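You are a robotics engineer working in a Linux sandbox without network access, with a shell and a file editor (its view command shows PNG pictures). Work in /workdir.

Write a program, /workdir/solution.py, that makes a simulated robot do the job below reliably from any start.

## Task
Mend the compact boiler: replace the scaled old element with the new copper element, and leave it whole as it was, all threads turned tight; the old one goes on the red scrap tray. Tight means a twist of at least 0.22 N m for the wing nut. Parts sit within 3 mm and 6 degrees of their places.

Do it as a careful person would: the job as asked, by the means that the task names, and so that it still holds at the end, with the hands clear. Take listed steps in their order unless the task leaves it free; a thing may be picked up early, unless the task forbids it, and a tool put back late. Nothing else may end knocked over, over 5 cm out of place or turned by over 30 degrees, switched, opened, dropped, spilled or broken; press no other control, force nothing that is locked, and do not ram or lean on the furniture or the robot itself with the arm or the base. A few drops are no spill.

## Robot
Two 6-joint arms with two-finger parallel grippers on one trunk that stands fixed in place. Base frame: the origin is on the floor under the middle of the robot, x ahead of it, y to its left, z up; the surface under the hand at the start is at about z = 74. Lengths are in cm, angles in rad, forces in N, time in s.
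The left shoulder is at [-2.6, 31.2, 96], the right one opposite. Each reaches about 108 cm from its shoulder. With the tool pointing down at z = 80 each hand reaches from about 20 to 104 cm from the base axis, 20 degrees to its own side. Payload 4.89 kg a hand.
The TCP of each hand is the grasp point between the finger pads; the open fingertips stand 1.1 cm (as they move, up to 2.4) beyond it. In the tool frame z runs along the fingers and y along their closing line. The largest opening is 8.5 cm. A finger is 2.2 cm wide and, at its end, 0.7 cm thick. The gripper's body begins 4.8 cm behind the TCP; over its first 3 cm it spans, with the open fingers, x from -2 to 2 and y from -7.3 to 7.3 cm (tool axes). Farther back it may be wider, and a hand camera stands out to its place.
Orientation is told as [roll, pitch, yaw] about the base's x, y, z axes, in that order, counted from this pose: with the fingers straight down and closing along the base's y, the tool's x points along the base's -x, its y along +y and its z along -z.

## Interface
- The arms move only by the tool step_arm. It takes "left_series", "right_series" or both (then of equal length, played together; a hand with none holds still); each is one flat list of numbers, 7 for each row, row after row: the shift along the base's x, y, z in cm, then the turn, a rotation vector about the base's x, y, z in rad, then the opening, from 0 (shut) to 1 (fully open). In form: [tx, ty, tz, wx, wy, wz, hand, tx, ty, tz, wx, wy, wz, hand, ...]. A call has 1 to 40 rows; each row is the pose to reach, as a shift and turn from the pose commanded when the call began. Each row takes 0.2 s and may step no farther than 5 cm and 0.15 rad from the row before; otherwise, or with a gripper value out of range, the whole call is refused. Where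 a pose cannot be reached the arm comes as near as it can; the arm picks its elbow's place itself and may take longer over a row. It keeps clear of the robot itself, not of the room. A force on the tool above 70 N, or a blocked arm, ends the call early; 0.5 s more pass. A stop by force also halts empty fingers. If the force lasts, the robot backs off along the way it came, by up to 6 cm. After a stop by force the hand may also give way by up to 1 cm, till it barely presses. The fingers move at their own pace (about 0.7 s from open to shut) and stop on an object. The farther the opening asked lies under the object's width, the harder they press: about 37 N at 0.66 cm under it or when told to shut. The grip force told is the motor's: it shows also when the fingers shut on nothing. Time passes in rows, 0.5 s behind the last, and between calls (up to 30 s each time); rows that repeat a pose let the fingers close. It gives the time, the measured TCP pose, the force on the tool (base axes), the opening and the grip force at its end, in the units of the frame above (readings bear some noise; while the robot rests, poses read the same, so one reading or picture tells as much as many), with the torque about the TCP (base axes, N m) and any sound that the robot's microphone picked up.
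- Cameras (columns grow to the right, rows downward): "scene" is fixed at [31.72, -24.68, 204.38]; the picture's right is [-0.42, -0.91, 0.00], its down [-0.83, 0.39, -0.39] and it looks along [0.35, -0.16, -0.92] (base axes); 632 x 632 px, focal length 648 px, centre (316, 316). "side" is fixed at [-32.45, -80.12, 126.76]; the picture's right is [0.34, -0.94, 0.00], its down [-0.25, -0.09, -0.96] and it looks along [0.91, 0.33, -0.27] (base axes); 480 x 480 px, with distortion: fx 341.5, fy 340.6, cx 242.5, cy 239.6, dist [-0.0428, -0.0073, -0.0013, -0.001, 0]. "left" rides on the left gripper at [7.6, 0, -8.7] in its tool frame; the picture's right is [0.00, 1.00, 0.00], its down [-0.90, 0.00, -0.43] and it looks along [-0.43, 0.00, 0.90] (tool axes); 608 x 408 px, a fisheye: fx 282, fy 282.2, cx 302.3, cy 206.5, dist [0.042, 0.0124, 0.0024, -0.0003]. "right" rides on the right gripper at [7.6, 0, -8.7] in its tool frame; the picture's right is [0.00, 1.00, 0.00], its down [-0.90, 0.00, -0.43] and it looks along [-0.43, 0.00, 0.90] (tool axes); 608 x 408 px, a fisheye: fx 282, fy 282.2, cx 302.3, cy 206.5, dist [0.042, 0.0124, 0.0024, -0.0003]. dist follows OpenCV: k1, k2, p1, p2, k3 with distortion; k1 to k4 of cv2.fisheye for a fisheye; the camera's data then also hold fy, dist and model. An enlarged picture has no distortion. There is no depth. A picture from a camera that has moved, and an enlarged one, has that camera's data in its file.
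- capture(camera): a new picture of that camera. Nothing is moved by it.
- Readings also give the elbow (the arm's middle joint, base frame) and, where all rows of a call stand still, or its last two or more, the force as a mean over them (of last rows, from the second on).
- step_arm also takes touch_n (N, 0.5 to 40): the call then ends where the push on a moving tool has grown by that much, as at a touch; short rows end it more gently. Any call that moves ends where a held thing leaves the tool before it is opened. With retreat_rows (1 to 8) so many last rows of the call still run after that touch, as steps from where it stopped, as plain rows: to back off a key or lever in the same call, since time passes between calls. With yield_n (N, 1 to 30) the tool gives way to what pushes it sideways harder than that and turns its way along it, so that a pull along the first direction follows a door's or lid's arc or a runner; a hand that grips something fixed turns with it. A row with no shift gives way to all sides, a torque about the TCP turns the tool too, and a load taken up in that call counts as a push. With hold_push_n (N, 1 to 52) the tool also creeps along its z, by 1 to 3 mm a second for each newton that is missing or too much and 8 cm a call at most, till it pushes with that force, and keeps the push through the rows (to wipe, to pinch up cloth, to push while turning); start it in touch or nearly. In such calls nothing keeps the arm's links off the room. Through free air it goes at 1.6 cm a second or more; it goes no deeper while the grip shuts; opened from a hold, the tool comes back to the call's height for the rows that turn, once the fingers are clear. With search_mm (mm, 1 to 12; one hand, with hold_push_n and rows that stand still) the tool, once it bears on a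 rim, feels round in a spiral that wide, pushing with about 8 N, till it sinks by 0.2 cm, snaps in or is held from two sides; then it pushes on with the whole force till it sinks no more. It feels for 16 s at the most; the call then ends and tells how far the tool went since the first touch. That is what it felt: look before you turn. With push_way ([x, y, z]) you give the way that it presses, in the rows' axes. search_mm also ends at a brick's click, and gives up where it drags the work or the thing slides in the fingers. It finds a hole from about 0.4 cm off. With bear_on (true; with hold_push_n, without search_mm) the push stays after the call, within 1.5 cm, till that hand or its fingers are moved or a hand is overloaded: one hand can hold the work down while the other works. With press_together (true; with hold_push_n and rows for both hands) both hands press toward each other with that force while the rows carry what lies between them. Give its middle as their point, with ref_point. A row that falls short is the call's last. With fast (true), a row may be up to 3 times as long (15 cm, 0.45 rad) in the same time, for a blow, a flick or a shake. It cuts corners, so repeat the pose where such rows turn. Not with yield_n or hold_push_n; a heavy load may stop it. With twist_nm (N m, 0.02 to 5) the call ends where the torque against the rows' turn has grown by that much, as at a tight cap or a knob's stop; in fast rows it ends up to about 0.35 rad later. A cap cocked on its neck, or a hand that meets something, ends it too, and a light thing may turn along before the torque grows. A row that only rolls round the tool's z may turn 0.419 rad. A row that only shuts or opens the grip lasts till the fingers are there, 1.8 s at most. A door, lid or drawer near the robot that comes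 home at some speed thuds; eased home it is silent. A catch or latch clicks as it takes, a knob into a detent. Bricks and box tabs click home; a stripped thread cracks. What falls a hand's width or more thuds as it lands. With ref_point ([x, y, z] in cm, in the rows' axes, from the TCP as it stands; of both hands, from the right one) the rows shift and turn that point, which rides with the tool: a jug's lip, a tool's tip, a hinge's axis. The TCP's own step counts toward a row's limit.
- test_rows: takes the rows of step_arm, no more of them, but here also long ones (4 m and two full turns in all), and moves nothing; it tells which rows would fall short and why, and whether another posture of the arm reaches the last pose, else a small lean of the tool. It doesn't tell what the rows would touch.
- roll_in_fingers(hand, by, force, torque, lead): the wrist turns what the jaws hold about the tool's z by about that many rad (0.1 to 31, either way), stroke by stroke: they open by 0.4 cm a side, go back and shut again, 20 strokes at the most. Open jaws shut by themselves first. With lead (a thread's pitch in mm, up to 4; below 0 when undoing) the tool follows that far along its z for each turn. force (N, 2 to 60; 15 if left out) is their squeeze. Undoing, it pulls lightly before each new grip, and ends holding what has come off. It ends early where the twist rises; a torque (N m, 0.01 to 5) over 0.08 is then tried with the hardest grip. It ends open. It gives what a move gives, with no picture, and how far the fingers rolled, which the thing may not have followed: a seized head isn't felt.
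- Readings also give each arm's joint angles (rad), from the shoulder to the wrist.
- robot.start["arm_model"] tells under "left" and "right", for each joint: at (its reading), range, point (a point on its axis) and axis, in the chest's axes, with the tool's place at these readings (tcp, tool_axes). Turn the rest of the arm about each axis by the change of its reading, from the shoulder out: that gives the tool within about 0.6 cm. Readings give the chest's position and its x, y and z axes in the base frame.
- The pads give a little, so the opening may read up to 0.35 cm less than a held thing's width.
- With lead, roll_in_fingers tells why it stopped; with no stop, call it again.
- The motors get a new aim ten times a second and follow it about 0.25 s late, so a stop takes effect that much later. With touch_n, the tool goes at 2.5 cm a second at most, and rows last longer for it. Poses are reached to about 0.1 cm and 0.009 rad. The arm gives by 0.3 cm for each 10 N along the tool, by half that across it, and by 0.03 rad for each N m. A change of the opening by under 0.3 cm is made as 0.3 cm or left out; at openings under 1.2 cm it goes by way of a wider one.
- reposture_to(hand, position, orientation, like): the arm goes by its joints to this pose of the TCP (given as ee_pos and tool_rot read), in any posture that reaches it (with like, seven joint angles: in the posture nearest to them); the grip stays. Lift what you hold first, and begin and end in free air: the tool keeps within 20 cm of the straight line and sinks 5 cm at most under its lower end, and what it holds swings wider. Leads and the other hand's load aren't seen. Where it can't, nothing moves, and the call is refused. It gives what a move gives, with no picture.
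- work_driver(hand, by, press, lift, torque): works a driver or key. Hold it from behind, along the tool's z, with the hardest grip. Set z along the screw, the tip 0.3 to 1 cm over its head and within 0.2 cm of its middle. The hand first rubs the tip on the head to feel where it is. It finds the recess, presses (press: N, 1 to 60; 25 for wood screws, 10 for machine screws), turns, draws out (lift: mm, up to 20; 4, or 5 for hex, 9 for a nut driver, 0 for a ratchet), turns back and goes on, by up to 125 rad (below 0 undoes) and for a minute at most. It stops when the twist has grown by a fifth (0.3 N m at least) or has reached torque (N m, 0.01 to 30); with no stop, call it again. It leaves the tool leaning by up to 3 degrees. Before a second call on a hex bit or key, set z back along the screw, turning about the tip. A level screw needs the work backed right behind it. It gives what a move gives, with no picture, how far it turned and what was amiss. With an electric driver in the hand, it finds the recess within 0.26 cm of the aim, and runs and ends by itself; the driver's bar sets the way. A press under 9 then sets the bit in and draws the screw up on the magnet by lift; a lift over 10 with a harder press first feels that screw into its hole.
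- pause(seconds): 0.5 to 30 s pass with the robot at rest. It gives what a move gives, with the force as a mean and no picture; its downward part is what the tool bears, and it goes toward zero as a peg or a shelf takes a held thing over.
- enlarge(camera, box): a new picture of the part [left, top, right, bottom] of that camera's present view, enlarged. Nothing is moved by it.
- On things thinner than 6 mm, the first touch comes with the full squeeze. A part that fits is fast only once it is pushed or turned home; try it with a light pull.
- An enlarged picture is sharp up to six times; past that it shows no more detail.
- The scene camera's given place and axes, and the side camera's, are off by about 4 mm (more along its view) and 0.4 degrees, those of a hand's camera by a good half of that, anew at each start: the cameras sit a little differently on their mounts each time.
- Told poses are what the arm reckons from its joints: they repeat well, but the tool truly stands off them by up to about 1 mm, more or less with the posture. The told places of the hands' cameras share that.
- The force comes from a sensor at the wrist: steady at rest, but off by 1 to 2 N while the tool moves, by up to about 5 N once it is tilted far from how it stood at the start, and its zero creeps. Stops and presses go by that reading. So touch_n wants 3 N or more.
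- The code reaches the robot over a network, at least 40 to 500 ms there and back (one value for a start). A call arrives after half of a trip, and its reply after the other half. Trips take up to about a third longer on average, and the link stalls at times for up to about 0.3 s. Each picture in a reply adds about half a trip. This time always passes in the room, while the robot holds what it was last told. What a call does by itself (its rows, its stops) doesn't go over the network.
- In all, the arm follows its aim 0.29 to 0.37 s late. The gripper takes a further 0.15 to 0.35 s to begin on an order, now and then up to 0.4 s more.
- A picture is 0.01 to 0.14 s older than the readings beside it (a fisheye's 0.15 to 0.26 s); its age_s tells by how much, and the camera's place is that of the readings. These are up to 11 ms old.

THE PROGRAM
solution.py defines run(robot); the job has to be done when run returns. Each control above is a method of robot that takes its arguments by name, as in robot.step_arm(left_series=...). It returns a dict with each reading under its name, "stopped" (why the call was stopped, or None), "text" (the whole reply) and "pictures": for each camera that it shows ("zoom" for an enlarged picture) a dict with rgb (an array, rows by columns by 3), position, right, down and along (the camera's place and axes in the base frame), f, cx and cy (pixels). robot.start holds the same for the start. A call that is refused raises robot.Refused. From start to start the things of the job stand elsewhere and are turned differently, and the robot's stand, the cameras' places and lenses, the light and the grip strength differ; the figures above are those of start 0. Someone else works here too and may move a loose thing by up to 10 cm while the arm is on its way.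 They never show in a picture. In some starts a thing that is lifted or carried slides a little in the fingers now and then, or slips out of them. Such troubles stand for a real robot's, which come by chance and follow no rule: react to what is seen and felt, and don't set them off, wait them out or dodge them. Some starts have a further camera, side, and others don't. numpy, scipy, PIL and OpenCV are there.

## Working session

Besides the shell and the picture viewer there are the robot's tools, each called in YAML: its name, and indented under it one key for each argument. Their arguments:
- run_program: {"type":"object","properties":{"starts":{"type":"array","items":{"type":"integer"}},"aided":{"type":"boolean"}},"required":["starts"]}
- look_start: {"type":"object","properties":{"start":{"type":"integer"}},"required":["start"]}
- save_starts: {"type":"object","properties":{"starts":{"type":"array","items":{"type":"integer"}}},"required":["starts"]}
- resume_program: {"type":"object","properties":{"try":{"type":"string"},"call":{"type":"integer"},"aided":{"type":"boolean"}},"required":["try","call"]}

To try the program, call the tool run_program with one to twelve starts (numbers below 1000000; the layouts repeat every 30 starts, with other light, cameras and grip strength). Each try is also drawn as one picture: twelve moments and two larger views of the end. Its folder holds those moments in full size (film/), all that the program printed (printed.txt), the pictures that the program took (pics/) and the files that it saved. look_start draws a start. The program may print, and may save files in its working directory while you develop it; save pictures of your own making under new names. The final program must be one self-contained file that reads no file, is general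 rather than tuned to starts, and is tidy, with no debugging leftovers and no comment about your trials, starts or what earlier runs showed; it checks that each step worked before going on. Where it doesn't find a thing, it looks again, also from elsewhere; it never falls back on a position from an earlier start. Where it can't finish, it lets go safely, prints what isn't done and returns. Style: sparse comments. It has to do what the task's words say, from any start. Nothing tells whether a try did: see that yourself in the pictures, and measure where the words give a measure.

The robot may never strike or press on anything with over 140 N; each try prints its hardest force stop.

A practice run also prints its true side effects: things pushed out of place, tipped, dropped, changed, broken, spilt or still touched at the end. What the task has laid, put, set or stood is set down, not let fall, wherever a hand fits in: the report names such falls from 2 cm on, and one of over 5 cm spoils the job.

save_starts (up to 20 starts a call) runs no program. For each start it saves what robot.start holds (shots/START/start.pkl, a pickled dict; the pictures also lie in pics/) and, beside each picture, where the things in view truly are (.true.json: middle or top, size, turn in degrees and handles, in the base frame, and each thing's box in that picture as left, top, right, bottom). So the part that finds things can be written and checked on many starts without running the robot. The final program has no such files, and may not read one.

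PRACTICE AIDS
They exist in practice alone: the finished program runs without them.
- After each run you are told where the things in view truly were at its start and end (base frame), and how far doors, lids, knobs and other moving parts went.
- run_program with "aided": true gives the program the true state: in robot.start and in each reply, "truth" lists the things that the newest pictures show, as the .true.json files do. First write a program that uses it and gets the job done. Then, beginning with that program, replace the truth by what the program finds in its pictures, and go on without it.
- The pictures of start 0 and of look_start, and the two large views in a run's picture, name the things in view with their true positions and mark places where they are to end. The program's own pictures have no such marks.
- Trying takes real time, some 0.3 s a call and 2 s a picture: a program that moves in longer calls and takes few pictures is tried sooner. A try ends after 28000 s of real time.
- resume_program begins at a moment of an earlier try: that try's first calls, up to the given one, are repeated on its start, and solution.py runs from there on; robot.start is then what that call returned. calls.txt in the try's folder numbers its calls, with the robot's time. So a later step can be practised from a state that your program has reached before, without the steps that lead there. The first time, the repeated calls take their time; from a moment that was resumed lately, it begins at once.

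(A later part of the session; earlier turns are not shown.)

```bash
cd /workdir; cut -c1-200 runs/013_start0/log.txt | sed -n '261,282p'; echo ...;  cut -c1-200 runs/013_start0/log.txt | awk -F'[][ ]+' '$2>=286' | head -90
```

```text
[ 227  590.0]    r n=16 {'twist_nm': 0.12} p=[ 0.    7.75 93.86] r=[ 0.   -0.01  0.99] f=[-0.2  0.3  0.9] tz=-0.07 w=1.48 g=36.7 stopped in row 11 (right hand): the torque grew by the amount asked; th
[ 228  590.8]    r n=1  p=[ 0.    7.77 93.86] r=[-0.   0.   0.9] f=[0.2 0.3 3.1] tz=0.18 w=1.48 g=37.0 
[ 229  591.6]    r n=1  p=[-0.01  7.76 93.85] r=[-0.   0.   0.8] f=[0.1 0.1 2.9] tz=0.25 w=1.48 g=36.8 
[ 230  592.5]    r n=1  p=[-0.01  7.76 93.85] r=[-0.  -0.   0.7] f=[0.2 0.6 2.9] tz=0.34 w=1.52 g=36.4 
[ 231  593.3]    r n=1  p=[-0.01  7.76 93.85] r=[-0.   -0.    0.61] f=[-0.2  0.2  2.8] tz=0.36 w=1.52 g=37.0 
[ 232  594.1]    r n=1  p=[-0.02  7.75 93.85] r=[-0.   -0.    0.51] f=[-0.4 -0.1  2.9] tz=0.27 w=1.56 g=37.3 
[ 233  595.0]    r n=1  p=[-0.02  7.75 93.84] r=[-0.   -0.    0.41] f=[-0.3  0.3  3.1] tz=0.26 w=1.6 g=36.4 
[ 234  595.8]    r n=1  p=[-0.02  7.75 93.83] r=[-0.  -0.   0.3] f=[-0.4  0.3  3. ] tz=0.19 w=1.6 g=36.5 
[ 235  596.6]    r n=1  p=[-0.02  7.75 93.82] r=[-0.   -0.    0.21] f=[0.5 0.  3.2] tz=0.39 w=1.6 g=37.1 
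[ 236  597.9]    r n=1  p=[-0.    7.78 93.72] r=[-0.  -0.   0.2] f=[0.1 0.1 0.1] tz=0.01 w=2.8 g=0.1 
[ 237  599.5]    r n=5  p=[-0.    7.78 97.74] r=[-0.  -0.   0.2] f=[ 0.1  0.2 -0.4] tz=-0.01 w=2.8 g=0.0 
[ 238  599.5] check left wing nut: seen 0.83 at [ 0.02  7.8  91.1 ] yaw -15.6 moved [0.03 0.01 0.  ] ERR [ 0.07 -0.02 -0.05] yaw -0.1 tilt 0.0/0 
[ 238  599.5] >> pick right wing nut 
[ 239  603.1]    r n=12  p=[-8.75  2.01 96.78] r=[ 0.    0.01 -0.6 ] f=[-0.2 -0.4  0.3] tz=0.03 w=2.8 g=0.0 
[ 240  603.1] check right wing nut: seen 0.79 at [-8.68  1.98 90.2 ] yaw -89.8 moved [ 0.02 -0.04  0.  ] ERR [ 0.09 -0.08  0.05] yaw -0.3 tilt 0.0/0 
[ 241  604.7]    r n=2  p=[-8.66  2.02 95.22] r=[ 0.  -0.  -0.6] f=[-0.6  0.3  0.5] tz=0.03 w=2.8 g=0.0 
[ 242  606.1]    r n=4 {'touch_n': 6} p=[-8.71  1.9  93.58] r=[ 0.  -0.  -0.6] f=[-0.3  0.   0.7] tz=0.01 w=2.8 g=0.1 
[ 243  607.1]    r n=2 {'touch_n': 6} p=[-8.71  2.01 92.85] r=[-0.01  0.   -0.61] f=[-0.1  0.1  0.4] tz=0.0 w=2.8 g=0.0 
[ 244  608.6]    r n=1  p=[-8.7   2.   92.85] r=[-0.01  0.   -0.61] f=[-0.1 -0.2  0.3] tz=0.0 w=1.48 g=37.5 
[ 245  611.0]    r n=9  p=[-8.71  2.   95.79] r=[-0.01  0.   -0.61] f=[ 0.1  0.  -1.2] tz=-0.01 w=1.48 g=37.0 
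[ 245  611.0] >> put ('boiler', array([ 0. , -7.8, 91.1]))
[ 245  611.0] >> lower ('boiler', array([ 0. , -7.8, 91.1]))
...
[ 286  737.8]    r n=1  p=[-0.02 -7.82 93.8 ] r=[-0.    0.    0.58] f=[-0.1  0.5  0.2] tz=0.31 w=1.52 g=37.4 
[ 287  738.6]    r n=1  p=[-0.01 -7.82 93.79] r=[-0.    0.    0.47] f=[0.  0.  0.8] tz=0.28 w=1.56 g=36.6 
[ 288  739.4]    r n=1  p=[-0.01 -7.82 93.79] r=[-0.    0.    0.37] f=[-0.3  0.3  0.4] tz=0.2 w=1.6 g=36.9 
[ 289  740.3]    r n=1  p=[-0.01 -7.82 93.79] r=[-0.    0.    0.27] f=[0.2 0.  0.8] tz=0.18 w=1.6 g=36.4 
[ 290  741.1]    r n=1  p=[ 0.   -7.81 93.79] r=[-0.    0.    0.18] f=[0.4 0.1 0.2] tz=0.37 w=1.6 g=36.9 
[ 291  742.0]    r n=1  p=[ 0.   -7.81 93.79] r=[-0.    0.    0.08] f=[-0.3 -0.7  1.2] tz=0.44 w=1.6 g=37.1 
[ 292  743.4]    r n=1  p=[ 0.   -7.81 93.79] r=[-0.    0.    0.06] f=[-0.1  0.5  0.4] tz=0.01 w=2.8 g=0.1 
[ 293  745.0]    r n=5  p=[-0.   -7.8  97.73] r=[-0.    0.    0.06] f=[ 0.1  0.4 -0.3] tz=-0.02 w=2.8 g=0.0 
[ 294  745.0] check right wing nut: seen 0.81 at [ 0.05 -7.74 91.1 ] yaw -22.6 moved [0.06 0.01 0.  ] ERR [ 0.06 -0.04 -0.05] yaw -0.2 tilt 0.0/0 
[ 294  745.0] >> pick thermostat 
[ 295  750.6]    r n=17  p=[-10.26 -32.91  89.91] r=[ 0.   -0.01 -0.34] f=[-0.1  0.   0. ] tz=0.02 w=5.6 g=0.0 
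[ 296  750.6] check thermostat: seen 0.63 at [-10.25 -32.95  83.6 ] yaw -0.4 moved [-0.   -0.05  0.  ] ERR [ 0.08 -0.05  0.03] yaw 0.0 tilt 0.0/0 
[ 297  751.8]    r n=2  p=[-10.22 -32.9   88.22] r=[ 0.    0.   -0.35] f=[0.1 0.2 0.9] tz=0.03 w=5.6 g=0.1 
[ 298  753.3]    r n=4 {'touch_n': 6} p=[-10.35 -32.97  86.67] r=[-0.01  0.   -0.34] f=[ 0.  -0.3 -0.1] tz=0.01 w=5.6 g=0.1 
[ 299  754.3]    r n=2 {'touch_n': 6} p=[-10.22 -32.93  85.91] r=[ 0.    0.   -0.35] f=[0.2 0.3 0.4] tz=0.0 w=5.6 g=0.1 
[ 300  756.1]    r n=1  p=[-10.19 -32.94  85.93] r=[ 0.   -0.   -0.35] f=[-0.2  0.2  0.3] tz=0.01 w=3.96 g=36.8 
[ 301  758.6]    r n=9  p=[-10.21 -32.91  88.87] r=[ 0.   -0.   -0.35] f=[ 0.2  0.4 -0.9] tz=0.0 w=3.96 g=36.8 
[ 302  760.8]    r n=8  p=[-10.23 -32.92  95.51] r=[ 0.   -0.   -0.35] f=[ 0.3  0.  -0.9] tz=0.02 w=3.96 g=37.0 
[ 302  760.8] >> put ('new element', array([0.  , 0.  , 3.05]))
[ 302  760.8] >> lower ('new element', array([0.  , 0.  , 3.05]))
[ 303  765.5]    r n=20  p=[  0.17  -0.01 105.1 ] r=[-0.01  0.   -0.08] f=[-0.4  0.3 -0.5] tz=0.01 w=3.96 g=36.4 
[ 304  765.5] check_grip thermostat: seen 0.79 at [  0.13  -0.07 102.89] yaw 15.6 moved [-0.07 -0.01  0.06] ERR [ 0.11 -0.08  0.13] yaw 0.1 tilt 0.4/0 
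[ 305  765.5] check new element: seen 0.59 at [ 0.13 -0.03 90.2 ] yaw -179.5 moved [-0.05 -0.02  0.  ] ERR [ 0.01 -0.03  0.  ] yaw -0.1 tilt 0.0/0 
[ 306  767.0]    r n=2 {'touch_n': 5} p=[  0.21   0.02 104.33] r=[-0.    0.01 -0.07] f=[ 0.2 -0.1 -0.2] tz=0.01 w=3.96 g=36.8 
[ 307  768.0]    r n=2 {'touch_n': 5} p=[  0.19   0.03 103.78] r=[ 0.01  0.01 -0.07] f=[0.2 0.  0.1] tz=0.0 w=3.96 g=36.5 
[ 308  772.4]    r n=19 {'touch_n': 3.5} p=[ 0.17  0.07 95.69] r=[-0.    0.01 -0.07] f=[0.  0.1 1. ] tz=0.03 w=3.96 g=36.8 stopped in row 19 (right hand): the force on the tool changed by as much as w
[ 308  772.4] << lower True height 0.24 ERR [ 0.11 -0.    0.12] yaw -0.1 tilt 0.2/1
[ 309  773.8]    r n=1  p=[ 0.17  0.07 95.68] r=[-0.    0.01 -0.07] f=[0.1 0.  0.4] tz=0.02 w=5.64 g=0.0 
[ 310  775.5]    r n=5  p=[ 0.2   0.06 99.67] r=[-0.    0.01 -0.07] f=[ 0.2  0.  -0.8] tz=0.0 w=5.64 g=0.1 
[ 310  775.5] >> press thermostat
[ 311  776.7]    r n=3  p=[ 0.15 -0.04 98.56] r=[-0.01  0.   -0.07] f=[-0.3  0.3  0.7] tz=0.0 w=5.6 g=0.1 
[ 312  778.1]    r n=1  p=[ 0.11  0.03 98.54] r=[-0.    0.   -0.07] f=[ 0.  -0.2  0.2] tz=0.0 w=0.0 g=29.7 
[ 313  779.9]    r n=9 {'touch_n': 4} p=[ 0.09  0.01 97.76] r=[-0.    0.   -0.07] f=[0.  0.5 1.1] tz=0.01 w=0.0 g=29.8 stopped in row 6 (right hand): the force on the tool changed by as much as was as
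[ 314  780.9]    r n=2  p=[ 0.08  0.02 97.74] r=[-0.   -0.   -0.07] f=[-1.1  0.2  9.5] tz=0.01 w=0.0 g=26.8 
[ 315  781.9]    r n=2  p=[ 0.09  0.01 97.71] r=[ 0.   -0.01 -0.07] f=[-1.5  1.1 16.3] tz=0.0 w=0.0 g=26.9 
[ 316  783.0]    r n=2  p=[ 0.07 -0.   97.62] r=[-0.   -0.   -0.07] f=[-5.9  0.5 22.7] tz=0.01 w=0.0 g=26.8 heard: snap
[ 317  784.8]    r n=6  p=[  0.12   0.   100.69] r=[-0.    0.   -0.07] f=[-0.1  0.2  0.1] tz=0.0 w=0.0 g=29.6 
[ 318  786.3]    r n=1  p=[  0.13   0.01 100.68] r=[-0.    0.   -0.07] f=[ 0.1  0.2 -0.3] tz=0.0 w=5.6 g=0.0 
[ 319  786.3] check thermostat: seen 0.64 at [ 0.09  0.04 93.25] yaw 15.4 moved [0.01 0.04 0.  ] ERR [ 0.12 -0.06  0.08] yaw -0.1 tilt 0.0/0 
[ 319  786.3] >> pick cover 
[ 320  791.4]    r n=20  p=[-16.15  26.9   88.33] r=[ 0.   -0.01  0.97] f=[-0.2 -0.2  0.1] tz=0.02 w=5.0 g=0.0 
[ 321  791.4] check cover: seen 0.49 at [-16.22  26.88  75.2 ] yaw -0.1 moved [-0.12 -0.    0.  ] ERR [ 0.01 -0.1  -0.03] yaw 0.3 tilt 0.0/0 
[ 322  792.7]    r n=2  p=[-16.15  26.9   86.67] r=[0.   0.   0.96] f=[-0.3  0.   0.4] tz=0.02 w=5.0 g=0.2 
[ 323  794.1]    r n=4 {'touch_n': 6} p=[-16.26  26.88  85.18] r=[0.   0.   0.96] f=[0.3 0.  0.3] tz=0.02 w=5.0 g=0.0 
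[ 324  795.2]    r n=2 {'touch_n': 6} p=[-16.27  26.88  84.31] r=[0.   0.   0.97] f=[0.1 0.  0.3] tz=0.03 w=5.0 g=0.1 
[ 325  797.2]    r n=1  p=[-16.27  26.87  84.33] r=[0.   0.   0.97] f=[ 0.1  0.2 -0.2] tz=0.01 w=2.6 g=36.7 
[ 326  799.6]    r n=9  p=[-16.25  26.87  87.33] r=[0.   0.   0.97] f=[-0.4 -0.2 -1.7] tz=0.02 w=2.6 g=37.2 
[ 326  799.6] >> put ('boiler', array([ 0. ,  0. , 89.4]))
[ 326  799.6] >> lower ('boiler', array([ 0. ,  0. , 89.4]))
[ 327  804.7]    r n=22  p=[  0.08   0.   106.11] r=[-0.   -0.    0.95] f=[ 0.3  0.4 -2. ] tz=0.02 w=2.6 g=37.0 
[ 328  804.7] check_grip cover: seen 0.66 at [ 0.14  0.08 96.96] yaw -0.8 moved [ 0.07  0.03 -0.03] ERR [ 0.01 -0.04 -0.07] yaw -0.4 tilt 1.0/0 
[ 330  808.1]    r n=12 {'touch_n': 5} p=[  0.19   0.03 100.47] r=[0.02 0.   0.96] f=[-0.2  0.1 -1. ] tz=0.01 w=2.6 g=37.0 
[ 331  809.1]    r n=2 {'touch_n': 5} p=[ 0.12  0.03 99.83] r=[0.01 0.01 0.96] f=[ 0.2 -0.1 -1. ] tz=0.0 w=2.6 g=36.7 
[ 332  811.0]    r n=9 {'touch_n': 3.5} p=[ 0.15 -0.   98.73] r=[0.01 0.01 0.96] f=[-0.7 -0.2  0.8] tz=0.04 w=2.6 g=36.7 stopped in row 7 (right hand): the force on the tool changed by as much as was 
[ 332  811.0] << lower True height 0.18 ERR [-0.04 -0.09 -0.05] yaw 0.0 tilt 0.2/1
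[ 333  812.3]    r n=1  p=[ 0.15 -0.01 98.73] r=[0.01 0.01 0.96] f=[ 0.  -0.2  0.4] tz=0.02 w=5.04 g=0.0 
[ 334  814.1]    r n=6  p=[  0.21   0.06 102.76] r=[0.01 0.01 0.96] f=[-0.3  0.  -0.4] tz=0.0 w=5.04 g=0.1 
[ 334  814.1] >> press cover
[ 335  815.4]    r n=3  p=[  0.08  -0.01 101.18] r=[-0.    0.    0.96] f=[ 0.  -0.1 -0.2] tz=0.01 w=5.04 g=0.0 
[ 336  817.0]    r n=1  p=[  0.07  -0.   101.18] r=[-0.    0.    0.96] f=[ 0.   0.  -0.1] tz=0.02 w=0.0 g=27.9 
[ 337  818.8]    r n=9 {'touch_n': 4} p=[  0.03  -0.02 100.28] r=[-0.    0.    0.96] f=[-0.2  0.   1. ] tz=0.0 w=0.0 g=28.2 stopped in row 6 (right hand): the force on the tool changed by as much as w
[ 338  819.8]    r n=2  p=[  0.03  -0.02 100.27] r=[-0.01 -0.    0.96] f=[-0.3 -0.1  7.8] tz=0.0 w=0.0 g=26.5 
[ 339  820.9]    r n=2  p=[  0.04  -0.   100.25] r=[-0.01 -0.    0.96] f=[-1.7  0.1 16.9] tz=0.0 w=0.0 g=26.9 
[ 340  821.9]    r n=2  p=[  0.03   0.01 100.25] r=[-0.01 -0.    0.96] f=[-2.5  0.  24. ] tz=0.0 w=0.0 g=26.7 
[ 341  822.9]    r n=2  p=[  0.01   0.   100.16] r=[-0.01 -0.    0.96] f=[-5.  -0.3 31.7] tz=0.02 w=0.0 g=27.2 heard: snap
[ 342  824.8]    r n=6  p=[ -0.01  -0.01 103.32] r=[-0.    0.    0.96] f=[-0.3 -0.1 -0.9] tz=0.02 w=0.0 g=28.5 
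[ 343  826.2]    r n=1  p=[  0.    -0.   103.32] r=[-0.    0.    0.96] f=[ 0.1 -0.2 -0.7] tz=0.01 w=5.04 g=0.1 
[ 344  826.2] check cover: seen 0.54 at [-0.01 -0.08 89.4 ] yaw -0.2 moved [-0.09 -0.01  0.  ] ERR [-0.04 -0.1  -0.03] yaw 0.3 tilt 0.0/0 
[ 345  832.8]    r n=28  p=[-42.06 -25.27 121.97] r=[ 0.01 -0.    0.  ] f=[ 0.3  0.4 -0.2] tz=0.01 w=8.52 g=0.0 
[ 345  832.8] PRINT The boiler is mended.
```

```bash
cd /workdir; cut -c1-300 runs/013_start13/log.txt | awk -F'[][ ]+' '$2>=30 && $2<=76'
```

```text
[  31   71.7]    r n=16  p=[ -2.61  -1.75 104.04] r=[-0.   -0.    0.27] f=[-0.2 -0.4 -0.6] tz=0.0 w=8.52 g=0.0 
[  33   75.7]    r n=16  p=[  0.29  -1.9  104.14] r=[0.   0.   1.57] f=[-1.3 -0.5  0. ] tz=0.0 w=8.52 g=0.0 
[  34   75.7] calibrate boiler: seen 0.72 at [-0.05  0.05 -0.01] yaw -0.0 moved [-0.03  0.12 -0.  ] ERR [-1.03  0.65  0.29] yaw -0.4 tilt 0.0/0 [ 0.07  0.07 -0.03 -0.38 -0.06 -0.05]
[  34   75.7] >> pick new element 
[  35   84.0]    r n=30  p=[ -7.21 -29.1   92.05] r=[ 0.02  0.03 -1.05] f=[-0.1 -0.5  0.3] tz=0.0 w=3.64 g=0.0 
[  36   84.0] check new element: seen 0.14 at [ -7.34 -28.65  84.42] yaw 32.7 moved [0.14 0.14 0.  ] ERR [-3.86 -6.92  2.94] yaw -11.7 tilt 1.0/79 
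[  36   84.0] PRINT Trying again: the new element is not where it was.
[  36   84.0] >> back_off
[  37   85.1]    r n=1  p=[ -7.22 -29.09  92.06] r=[ 0.02  0.03 -1.05] f=[ 0.4 -0.5  0.1] tz=0.01 w=3.64 g=0.1 
[  38   86.9]    r n=6  p=[ -7.16 -29.26  96.03] r=[ 0.02  0.03 -1.05] f=[ 0.1 -0.8 -1.4] tz=-0.01 w=3.64 g=0.1 
[  38   86.9] >> locate new element
[  38   86.9] >> scan new element   
[  39   90.4]    r n=14  p=[-12.3  -32.    97.92] r=[ 0.   -0.    0.02] f=[-0.3 -0.3 -0.2] tz=0.0 w=8.52 g=0.0 
[  40   90.4] finds [(np.float64(0.53), array([-10.56, -22.38,  78.74]), 1.37), (np.float64(0.21), array([ -9.51, -39.05,  79.65]), 1.23), (np.float64(0.14), array([-13.89, -38.48,  77.52]), 1.42), (np.float64(0.13), array([-10.64, -38.16,  79.68]), 1.32)]
[  41   97.4]    r n=10  p=[-11.19 -22.63  93.05] r=[-0.    0.    0.15] f=[-0.4 -1.   0. ] tz=0.0 w=8.52 g=0.1 
[  42   97.4] check new element: seen 0.59 at [-10.6  -22.4   78.83] yaw -136.5 moved [-0.04  0.    0.1 ] ERR [-0.04 -0.01  0.1 ] yaw -0.9 tilt 78.1/78 
[  42   97.4] >> pick new element 
[  43  100.4]    r n=10  p=[ -7.65 -19.57  81.66] r=[ 0.01 -0.09  0.2 ] f=[-0.8  0.  -0.6] tz=0.01 w=8.52 g=0.0 
[  44  100.4] check new element: seen 0.56 at [-10.57 -22.43  78.83] yaw -136.4 moved [ 0.01 -0.03 -0.  ] ERR [-0.04 -0.04  0.1 ] yaw -0.8 tilt 78.0/78 
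[  45  101.7]    r n=2  p=[ -7.57 -19.53  80.07] r=[ 0.01 -0.09  0.2 ] f=[ 0.  -1.2  0.2] tz=0.0 w=8.52 g=0.1 
[  46  103.2]    r n=4 {'touch_n': 6} p=[ -7.39 -19.45  78.59] r=[ 0.01 -0.09  0.2 ] f=[ 0.1 -0.3 -0.1] tz=0.02 w=8.52 g=0.0 
[  47  104.2]    r n=2 {'touch_n': 6} p=[ -7.43 -19.38  77.7 ] r=[ 0.02 -0.09  0.2 ] f=[-0.4 -1.3 -0.5] tz=0.02 w=8.52 g=0.0 
[  48  106.3]    r n=1  p=[ -7.44 -19.34  77.73] r=[ 0.01 -0.09  0.2 ] f=[-1.6 -0.9  0.4] tz=-0.03 w=6.72 g=49.1 
[  49  108.8]    r n=9  p=[ -7.41 -19.34  80.71] r=[ 0.01 -0.09  0.2 ] f=[ 0.1 -1.3 -2.9] tz=0.02 w=6.72 g=49.0 
[  49  108.8] >> put ('board', array([-10.5, -23.5,  84.4]))
[  49  108.8] >> lower ('board', array([-10.5, -23.5,  84.4]))
[  50  116.1]    r n=31  p=[-10.49 -23.66  82.31] r=[0.   1.27 1.54] f=[-2.   0.9  1.1] tz=0.25 w=6.72 g=48.7 
[  51  116.1] check_grip new element: seen 0.56 at [-10.58 -23.48  86.87] yaw -59.5 moved [0.01 0.04 0.01] ERR [-0.    0.05  0.08] yaw 0.1 tilt 0.5/1 
[  52  117.5]    r n=3 {'touch_n': 5} p=[-10.32 -23.6   80.86] r=[-0.03  1.27  1.49] f=[-2.7  0.5  2.1] tz=0.36 w=6.72 g=49.4 
[  53  119.4]    r n=8 {'touch_n': 3.5} p=[-10.39 -23.66  79.87] r=[-0.02  1.27  1.5 ] f=[-2.4  0.8  4.4] tz=0.27 w=6.72 g=48.8 stopped in row 7 (right hand): the force on the tool changed by as much as was asked
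[  53  119.4] << lower True height 0.03 ERR [-0.03  0.11  0.14] yaw -0.7 tilt 0.3/0
[  54  120.7]    r n=1  p=[-10.39 -23.66  79.87] r=[-0.03  1.27  1.5 ] f=[-2.1  0.4  4.2] tz=0.26 w=8.52 g=0.1 
[  55  122.4]    r n=5  p=[-12.05 -21.84  80.54] r=[0.03 1.27 1.51] f=[-19.4 -31.8  -2. ] tz=-0.6 w=8.28 g=0.2 
[  56  122.4] check new element: seen 0.51 at [-10.54 -23.02  84.37] yaw -60.4 moved [ 0.23  0.4  -0.03] ERR [-0.07  0.12  0.08] yaw 0.2 tilt 1.4/1 
[  56  122.4] >> pick thermostat 
[  57  124.7]    r n=33  p=[-12.32 -20.36  99.94] r=[-0.03  1.26  1.5 ] f=[-1.9  0.2  2.8] tz=0.23 w=5.6 g=0.1 heard: thud | stopped in row 8 (right hand): the held thing left the tool; the commanded pose is now the measured one
[  57  124.7] PRINT Trying again: the hand was stopped on its way.
[  57  124.7] >> back_off
[  58  125.5]    r n=1  p=[-12.3  -20.37  99.93] r=[-0.03  1.26  1.5 ] f=[-2.   0.5  2.8] tz=0.24 w=5.6 g=0.2 
[  59  127.4]    r n=6  p=[-14.24 -17.11 101.17] r=[-0.03  1.26  1.5 ] f=[-3.  -0.1  3.5] tz=0.37 w=5.6 g=0.0 
[  59  127.4] >> pick thermostat 
[  60  133.5]    r n=27  p=[-0.04  0.07 99.44] r=[-0.    0.   -0.04] f=[-0.3 -0.1 -0.5] tz=0.0 w=5.6 g=0.1 
[  61  133.5] check thermostat: seen 0.27 at [-0.21  0.55 93.24] yaw -0.0 moved [0.13 0.52 0.  ] ERR [ 0.15 -0.1   0.08] yaw 1.6 tilt 0.0/0 
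[  61  133.5] PRINT Trying again: the thermostat is not where it was.
[  61  133.5] >> back_off
[  62  134.6]    r n=1  p=[-0.04  0.07 99.46] r=[-0.    0.   -0.04] f=[ 0.   0.4 -0.3] tz=0.0 w=5.6 g=0.1 
[  63  136.2]    r n=5  p=[ -0.06   0.1  103.47] r=[-0.    0.   -0.04] f=[-0.8 -0.3 -1. ] tz=-0.02 w=5.6 g=0.1 
[  63  136.2] >> locate thermostat
[  64  139.1]    r n=8  p=[ -1.59  -1.6  102.08] r=[-0.    0.    0.26] f=[-0.6 -0.6  0.2] tz=-0.01 w=8.48 g=0.1 
[  65  139.1] check thermostat: seen 0.64 at [-0.32  0.7  93.24] yaw -0.0 moved [0.12 0.69 0.  ] ERR [0.14 0.08 0.08] yaw 1.6 tilt 0.0/0 
[  65  139.1] >> pick thermostat 
[  66  142.2]    r n=8  p=[-0.3   0.71 99.51] r=[ 0.01 -0.   -0.04] f=[-0.6 -0.8 -1. ] tz=0.0 w=5.6 g=0.1 
[  67  142.2] check thermostat: seen 0.65 at [-0.33  0.66 93.24] yaw -0.0 moved [-0.03 -0.03  0.  ] ERR [0.11 0.05 0.08] yaw 1.6 tilt 0.0/0 
[  68  143.5]    r n=2  p=[-0.29  0.57 97.89] r=[ 0.   -0.   -0.04] f=[-0.3 -0.4  0. ] tz=0.0 w=5.6 g=0.1 
[  69  144.9]    r n=4 {'touch_n': 6} p=[-0.33  0.71 96.29] r=[-0.01 -0.   -0.04] f=[-1.  -0.8 -0.3] tz=0.0 w=5.6 g=0.1 
[  70  146.0]    r n=2 {'touch_n': 6} p=[-0.26  0.67 95.56] r=[ 0.01  0.   -0.05] f=[-0.9 -0.5 -0.9] tz=-0.01 w=5.6 g=0.0 
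[  71  147.9]    r n=1  p=[-0.23  0.63 95.57] r=[ 0.    0.   -0.05] f=[ 2.1 -3.1 -0.6] tz=0.0 w=3.96 g=49.3 
[  72  150.4]    r n=9  p=[-0.29  0.69 98.46] r=[ 0.    0.   -0.05] f=[-0.9 -0.7 -1.2] tz=-0.02 w=3.96 g=50.1 heard: pop
[  73  152.6]    r n=8  p=[ -0.31   0.68 105.06] r=[ 0.    0.   -0.05] f=[-0.5 -0.4 -0.6] tz=-0.01 w=3.96 g=49.3 
[  73  152.6] >> put ('tube', array([0., 0., 0.]))
[  73  152.6] >> lower ('tube', array([0., 0., 0.]))
[  74  157.4]    r n=20  p=[-10.23 -33.12  95.46] r=[ 0.   -0.   -0.05] f=[-0.4 -0.2 -1. ] tz=0.0 w=3.96 g=49.3 
[  75  157.4] check_grip thermostat: seen 0.77 at [-10.29 -33.11  93.29] yaw -0.0 moved [-0.05  0.04  0.1 ] ERR [ 0.05 -0.03  0.13] yaw 1.6 tilt 0.8/0 
[  76  157.4] check tube: seen 0.32 at [-10.2  -32.58  83.6 ] yaw 0.0 moved [0.28 0.44 0.  ]  
```

```bash
cd /workdir; grep -n "heard\|PRINT" runs/013_start13/log.txt | cut -c1-200 | head -5; echo; grep -n "heard\|PRINT\|left the" runs/013_start7/log.txt runs/013_start2/log.txt | cut -c1-260; L=$(grep -n "PRINT" runs/013_start7/log.txt | head -1 | cut -d: -f1); sed -n "$((L-16)),$((L+16))p" runs/013_start7/log.txt | cut -c1-280
```

```text
20:[  20   46.5]    r n=9  p=[  0.06   0.   101.53] r=[0.   0.   1.01] f=[-0.5 -0.1 -2.6] tz=-0.01 w=2.6 g=49.7 heard: pop
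39:[  36   84.0] PRINT Trying again: the new element is not where it was.
68:[  57  124.7]    r n=33  p=[-12.32 -20.36  99.94] r=[-0.03  1.26  1.5 ] f=[-1.9  0.2  2.8] tz=0.23 w=5.6 g=0.1 heard: thud | stopped in row 8 (right hand): the held thing left the tool; the command
69:[  57  124.7] PRINT Trying again: the hand was stopped on its way.
76:[  61  133.5] PRINT Trying again: the thermostat is not where it was.

runs/013_start7/log.txt:20:[  20   51.2]    l n=9  p=[  0.01  -0.02 101.56] r=[ 0.01 -0.   -1.48] f=[ 0.1 -0.2 -1.6] tz=0.02 w=2.6 g=43.8 heard: pop
runs/013_start7/log.txt:43:[  41  100.5]    l n=9  p=[-0.11  0.08 98.53] r=[-0.   -0.15 -0.43] f=[-0.8 -0.1 -0.5] tz=0.01 w=3.96 g=42.9 heard: pop
runs/013_start7/log.txt:47:[  43  107.5]    l n=20  p=[-10.37 -33.01  95.44] r=[ 0.   -0.15 -0.43] f=[-0.5 -0.4  0.1] tz=0.05 w=2.44 g=1.9 heard: thud | stopped in row 20 (left hand): the held thing left the tool; the commanded pose is now the measured one
runs/013_start7/log.txt:48:[  43  107.5] PRINT Trying again: the thermostat slipped out of the fingers.
runs/013_start7/log.txt:378:[ 330  883.6]    l n=20  p=[ -6.09 -19.73 105.17] r=[-0.   -0.13 -0.54] f=[-0.2 -1.1 -0.7] tz=0.03 w=0.0 g=31.7 heard: thud | stopped in row 10 (left hand): the held thing left the tool; the commanded pose is now the measured one
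runs/013_start7/log.txt:379:[ 330  883.6] PRINT Trying again: the thermostat slipped out of the fingers.
runs/013_start7/log.txt:439:[ 374 1006.8] PRINT Trying again: the thermostat was not found.
runs/013_start7/log.txt:501:[ 420 1130.7] PRINT Trying again: the thermostat was not found.
runs/013_start7/log.txt:565:[ 468 1259.0] PRINT Trying again: the thermostat was not found.
runs/013_start7/log.txt:566:[ 468 1259.0] PRINT  File "solution.py", line 1330, in g
runs/013_start2/log.txt:20:[  20   50.2]    r n=9  p=[  0.07   0.05 101.55] r=[-0.01 -0.01  1.34] f=[ 0.6  0.2 -1.8] tz=-0.02 w=2.59 g=40.6 heard: pop
runs/013_start2/log.txt:43:[  41   96.9]    r n=9  p=[-0.23  0.02 98.51] r=[ 0.   -0.15  0.02] f=[-0.1 -0.1 -0.4] tz=-0.02 w=3.96 g=40.4 heard: pop
runs/013_start2/log.txt:381:[ 335  932.0]    r n=2  p=[-0.13  0.08 97.52] r=[0.   0.   0.27] f=[-2.4 -0.2 21.9] tz=-0.05 w=0.0 g=30.7 heard: snap
runs/013_start2/log.txt:411:[ 360  978.8]    r n=2  p=[ -0.08  -0.06 100.03] r=[-0.02 -0.01  1.32] f=[-2.8 -1.  30.5] tz=-0.03 w=0.0 g=31.4 heard: snap
runs/013_start2/log.txt:416:[ 364  990.1] PRINT The boiler is mended.
[  29   76.9]    l n=35  p=[ -0.84   2.23 103.97] r=[-0.   -0.   -1.56] f=[ 0.1 -0.2  0.2] tz=0.01 w=8.52 g=0.0 
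[  31   81.0]    l n=15  p=[ -3.1    0.71 103.96] r=[ 0.   -0.   -0.27] f=[0.2 0.  0.2] tz=0.01 w=8.52 g=0.0 
[  33   85.3]    l n=16  p=[ -2.25  -1.86 104.02] r=[0.   0.   1.03] f=[-0.1  0.2  0.3] tz=0.0 w=8.52 g=0.0 
[  34   85.3] calibrate boiler: seen 0.66 at [ 0.   -0.03  0.02] yaw -0.1 moved [-0.04  0.01 -0.  ] ERR [-1.19 -0.13  0.31] yaw 0.1 tilt 0.0/0 [-0.11  0.11 -0.1   0.15  0.18 -0.06]
[  34   85.3] >> pick thermostat 
[  35   91.2]    l n=19  p=[-0.67  0.41 99.47] r=[ 0.   -0.15 -0.43] f=[-0.9 -0.3  0.1] tz=0.04 w=5.64 g=0.0 
[  36   91.2] check thermostat: seen 0.71 at [ 0.06 -0.03 93.27] yaw -0.1 moved [0.05 0.01 0.  ] ERR [0.06 0.01 0.09] yaw 0.1 tilt 0.0/0 
[  37   92.8]    l n=2  p=[-0.5   0.18 97.88] r=[-0.   -0.15 -0.43] f=[-0.2 -0.6  0.2] tz=0.03 w=5.64 g=0.0 
[  38   94.4]    l n=4 {'touch_n': 6} p=[-0.14  0.14 96.27] r=[ 0.   -0.15 -0.43] f=[-0.2 -0.1  0.1] tz=0.04 w=5.64 g=0.0 
[  39   95.6]    l n=2 {'touch_n': 6} p=[-0.11  0.15 95.57] r=[-0.   -0.14 -0.43] f=[-0.3 -0.4  0.2] tz=0.01 w=5.64 g=0.0 
[  40   97.9]    l n=1  p=[-0.16  0.08 95.56] r=[-0.01 -0.14 -0.43] f=[-3.9 -0.8  0. ] tz=0.03 w=3.96 g=42.1 
[  41  100.5]    l n=9  p=[-0.11  0.08 98.53] r=[-0.   -0.15 -0.43] f=[-0.8 -0.1 -0.5] tz=0.01 w=3.96 g=42.9 heard: pop
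[  42  102.9]    l n=8  p=[ -0.13   0.11 105.14] r=[-0.   -0.15 -0.43] f=[-0.6 -0.3 -0.4] tz=0.02 w=3.92 g=42.0 
[  42  102.9] >> put ('tube', array([0., 0., 0.]))
[  42  102.9] >> lower ('tube', array([0., 0., 0.]))
[  43  107.5]    l n=20  p=[-10.37 -33.01  95.44] r=[ 0.   -0.15 -0.43] f=[-0.5 -0.4  0.1] tz=0.05 w=2.44 g=1.9 heard: thud | stopped in row 20 (left hand): the held thing left the tool; the commanded pose is now the measured one
[  43  107.5] PRINT Trying again: the thermostat slipped out of the fingers.
[  43  107.5] >> back_off
[  44  109.2]    l n=1  p=[-10.37 -33.02  95.43] r=[ 0.   -0.15 -0.43] f=[-0.3 -0.4  0.2] tz=0.04 w=3.76 g=0.1 
[  45  111.0]    l n=5  p=[-10.86 -32.67  99.36] r=[ 0.   -0.15 -0.43] f=[-0.4 -0.1 -0.7] tz=0.03 w=3.76 g=0.1 
[  45  111.0] >> locate thermostat
[  45  111.0] >> scan thermostat   
[  46  114.2]    l n=8  p=[-14.48 -29.26  97.53] r=[ 0.   -0.01 -0.64] f=[-0.2 -0.4  0.6] tz=0.01 w=8.52 g=0.0 
[  47  114.2] >> scan thermostat   
[  47  114.2] finds [(np.float64(0.18), array([ -0.  , -42.39,  81.91]), 0.0), (np.float64(0.17), array([ -0.08, -42.34,  81.91]), 0.0), (np.float64(0.17), array([ -0.03, -42.37,  81.91]), 0.0), (np.float64(0.16), array([-12.74, -29.37,  83.1 ]), 0.0)]
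[  48  119.5]    l n=15  p=[ -9.64 -26.41  97.22] r=[ 0.1  -0.03 -1.85] f=[ 0.  -0.3  0.2] tz=0.03 w=8.52 g=0.1 
[  49  119.5] finds [(np.float64(0.68), array([-10.41, -33.4 ,  83.1 ]), 0.0), (np.float64(0.25), array([ -0.56, -28.29,  83.1 ]), 0.0), (np.float64(0.25), array([ -0.56, -28.29,  83.1 ]), 0.0), (np.float64(0.25), array([ -0.55, -28.29,  83.1 ]), 0.0)]
[  50  123.4]    l n=8  p=[-10.53 -30.7   91.7 ] r=[ 0.09 -0.04 -1.85] f=[-0.7 -0.4  0.5] tz=0.05 w=8.52 g=0.1 
[  51  123.4] check thermostat: seen 0.46 at [-10.39 -33.39  83.1 ] yaw 120.9 moved [0.02 0.01 0.  ] ERR [-0.03 -0.36 -0.48] yaw -62.9 tilt 0.0/0 
[  51  123.4] >> pick thermostat 
[  52  128.6]    l n=17  p=[-11.12 -32.96  89.28] r=[-0.   -0.15 -0.42] f=[-0.5 -0.5  0.1] tz=0.05 w=5.64 g=0.0 
[  53  128.6] check thermostat: seen 0.48 at [ -9.91 -33.25  83.1 ] yaw 120.9 moved [0.46 0.18 0.  ] ERR [ 0.43 -0.18 -0.48] yaw -62.9 tilt 0.0/0 
[  54  130.2]    l n=2  p=[-10.35 -32.96  87.73] r=[-0.   -0.15 -0.42] f=[-0.9 -0.7  0.2] tz=0.03 w=5.64 g=0.1 
```

View /workdir/runs/013_start13/film.png

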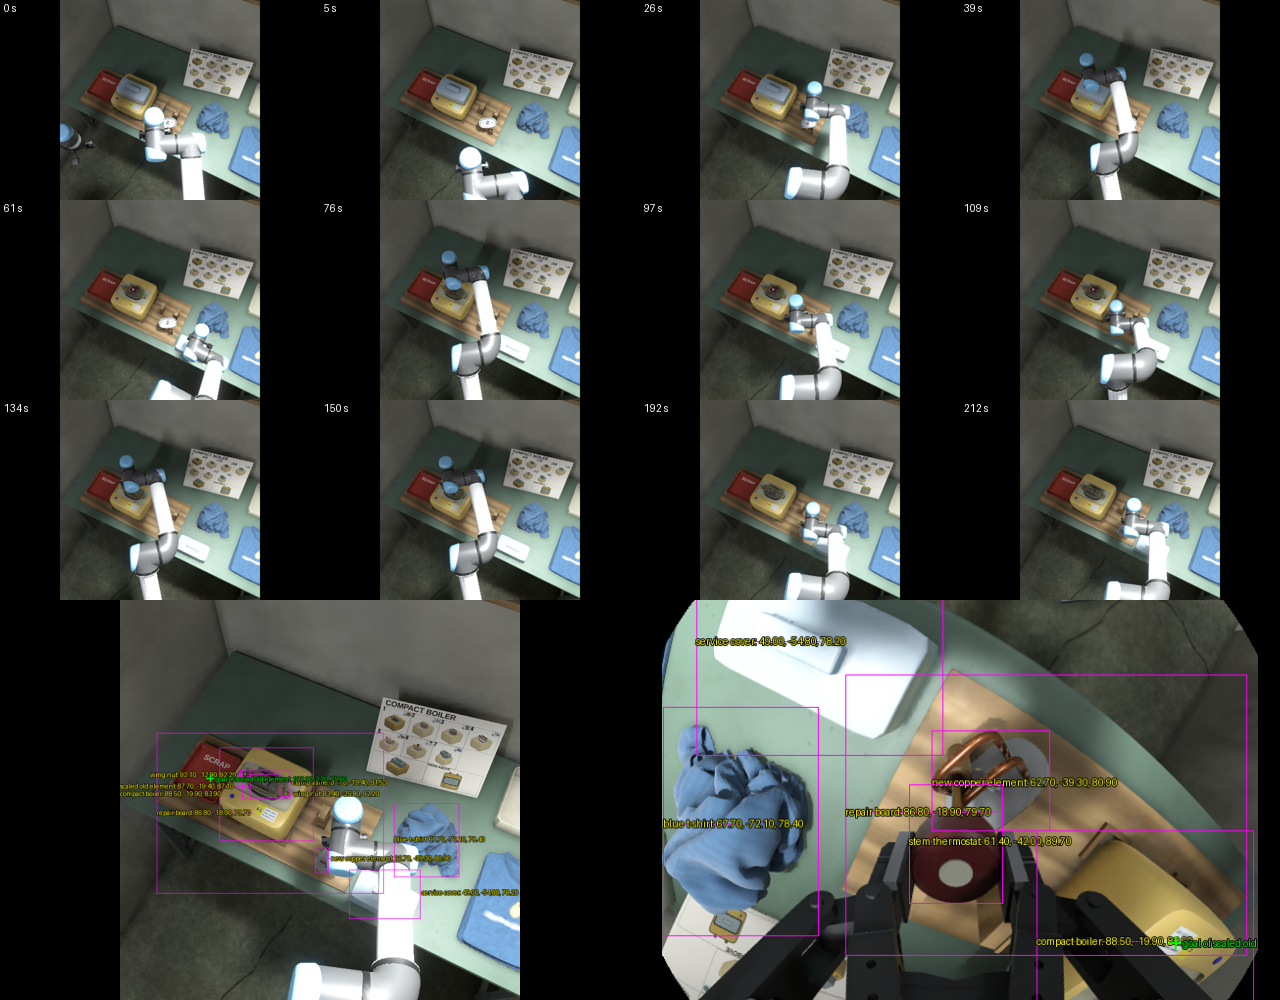

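View /workdir/runs/013_start7/film.png

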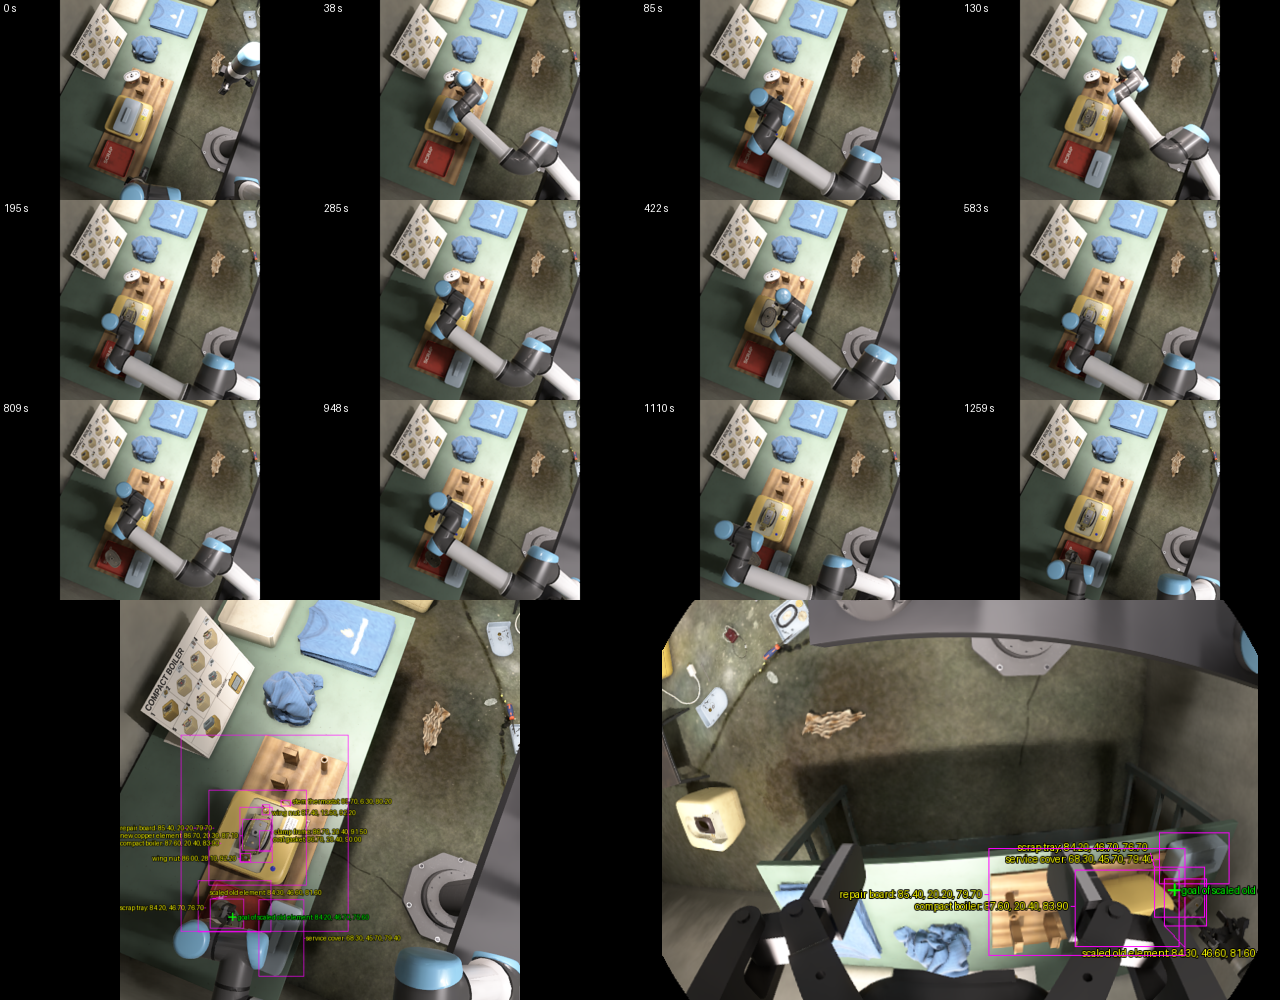

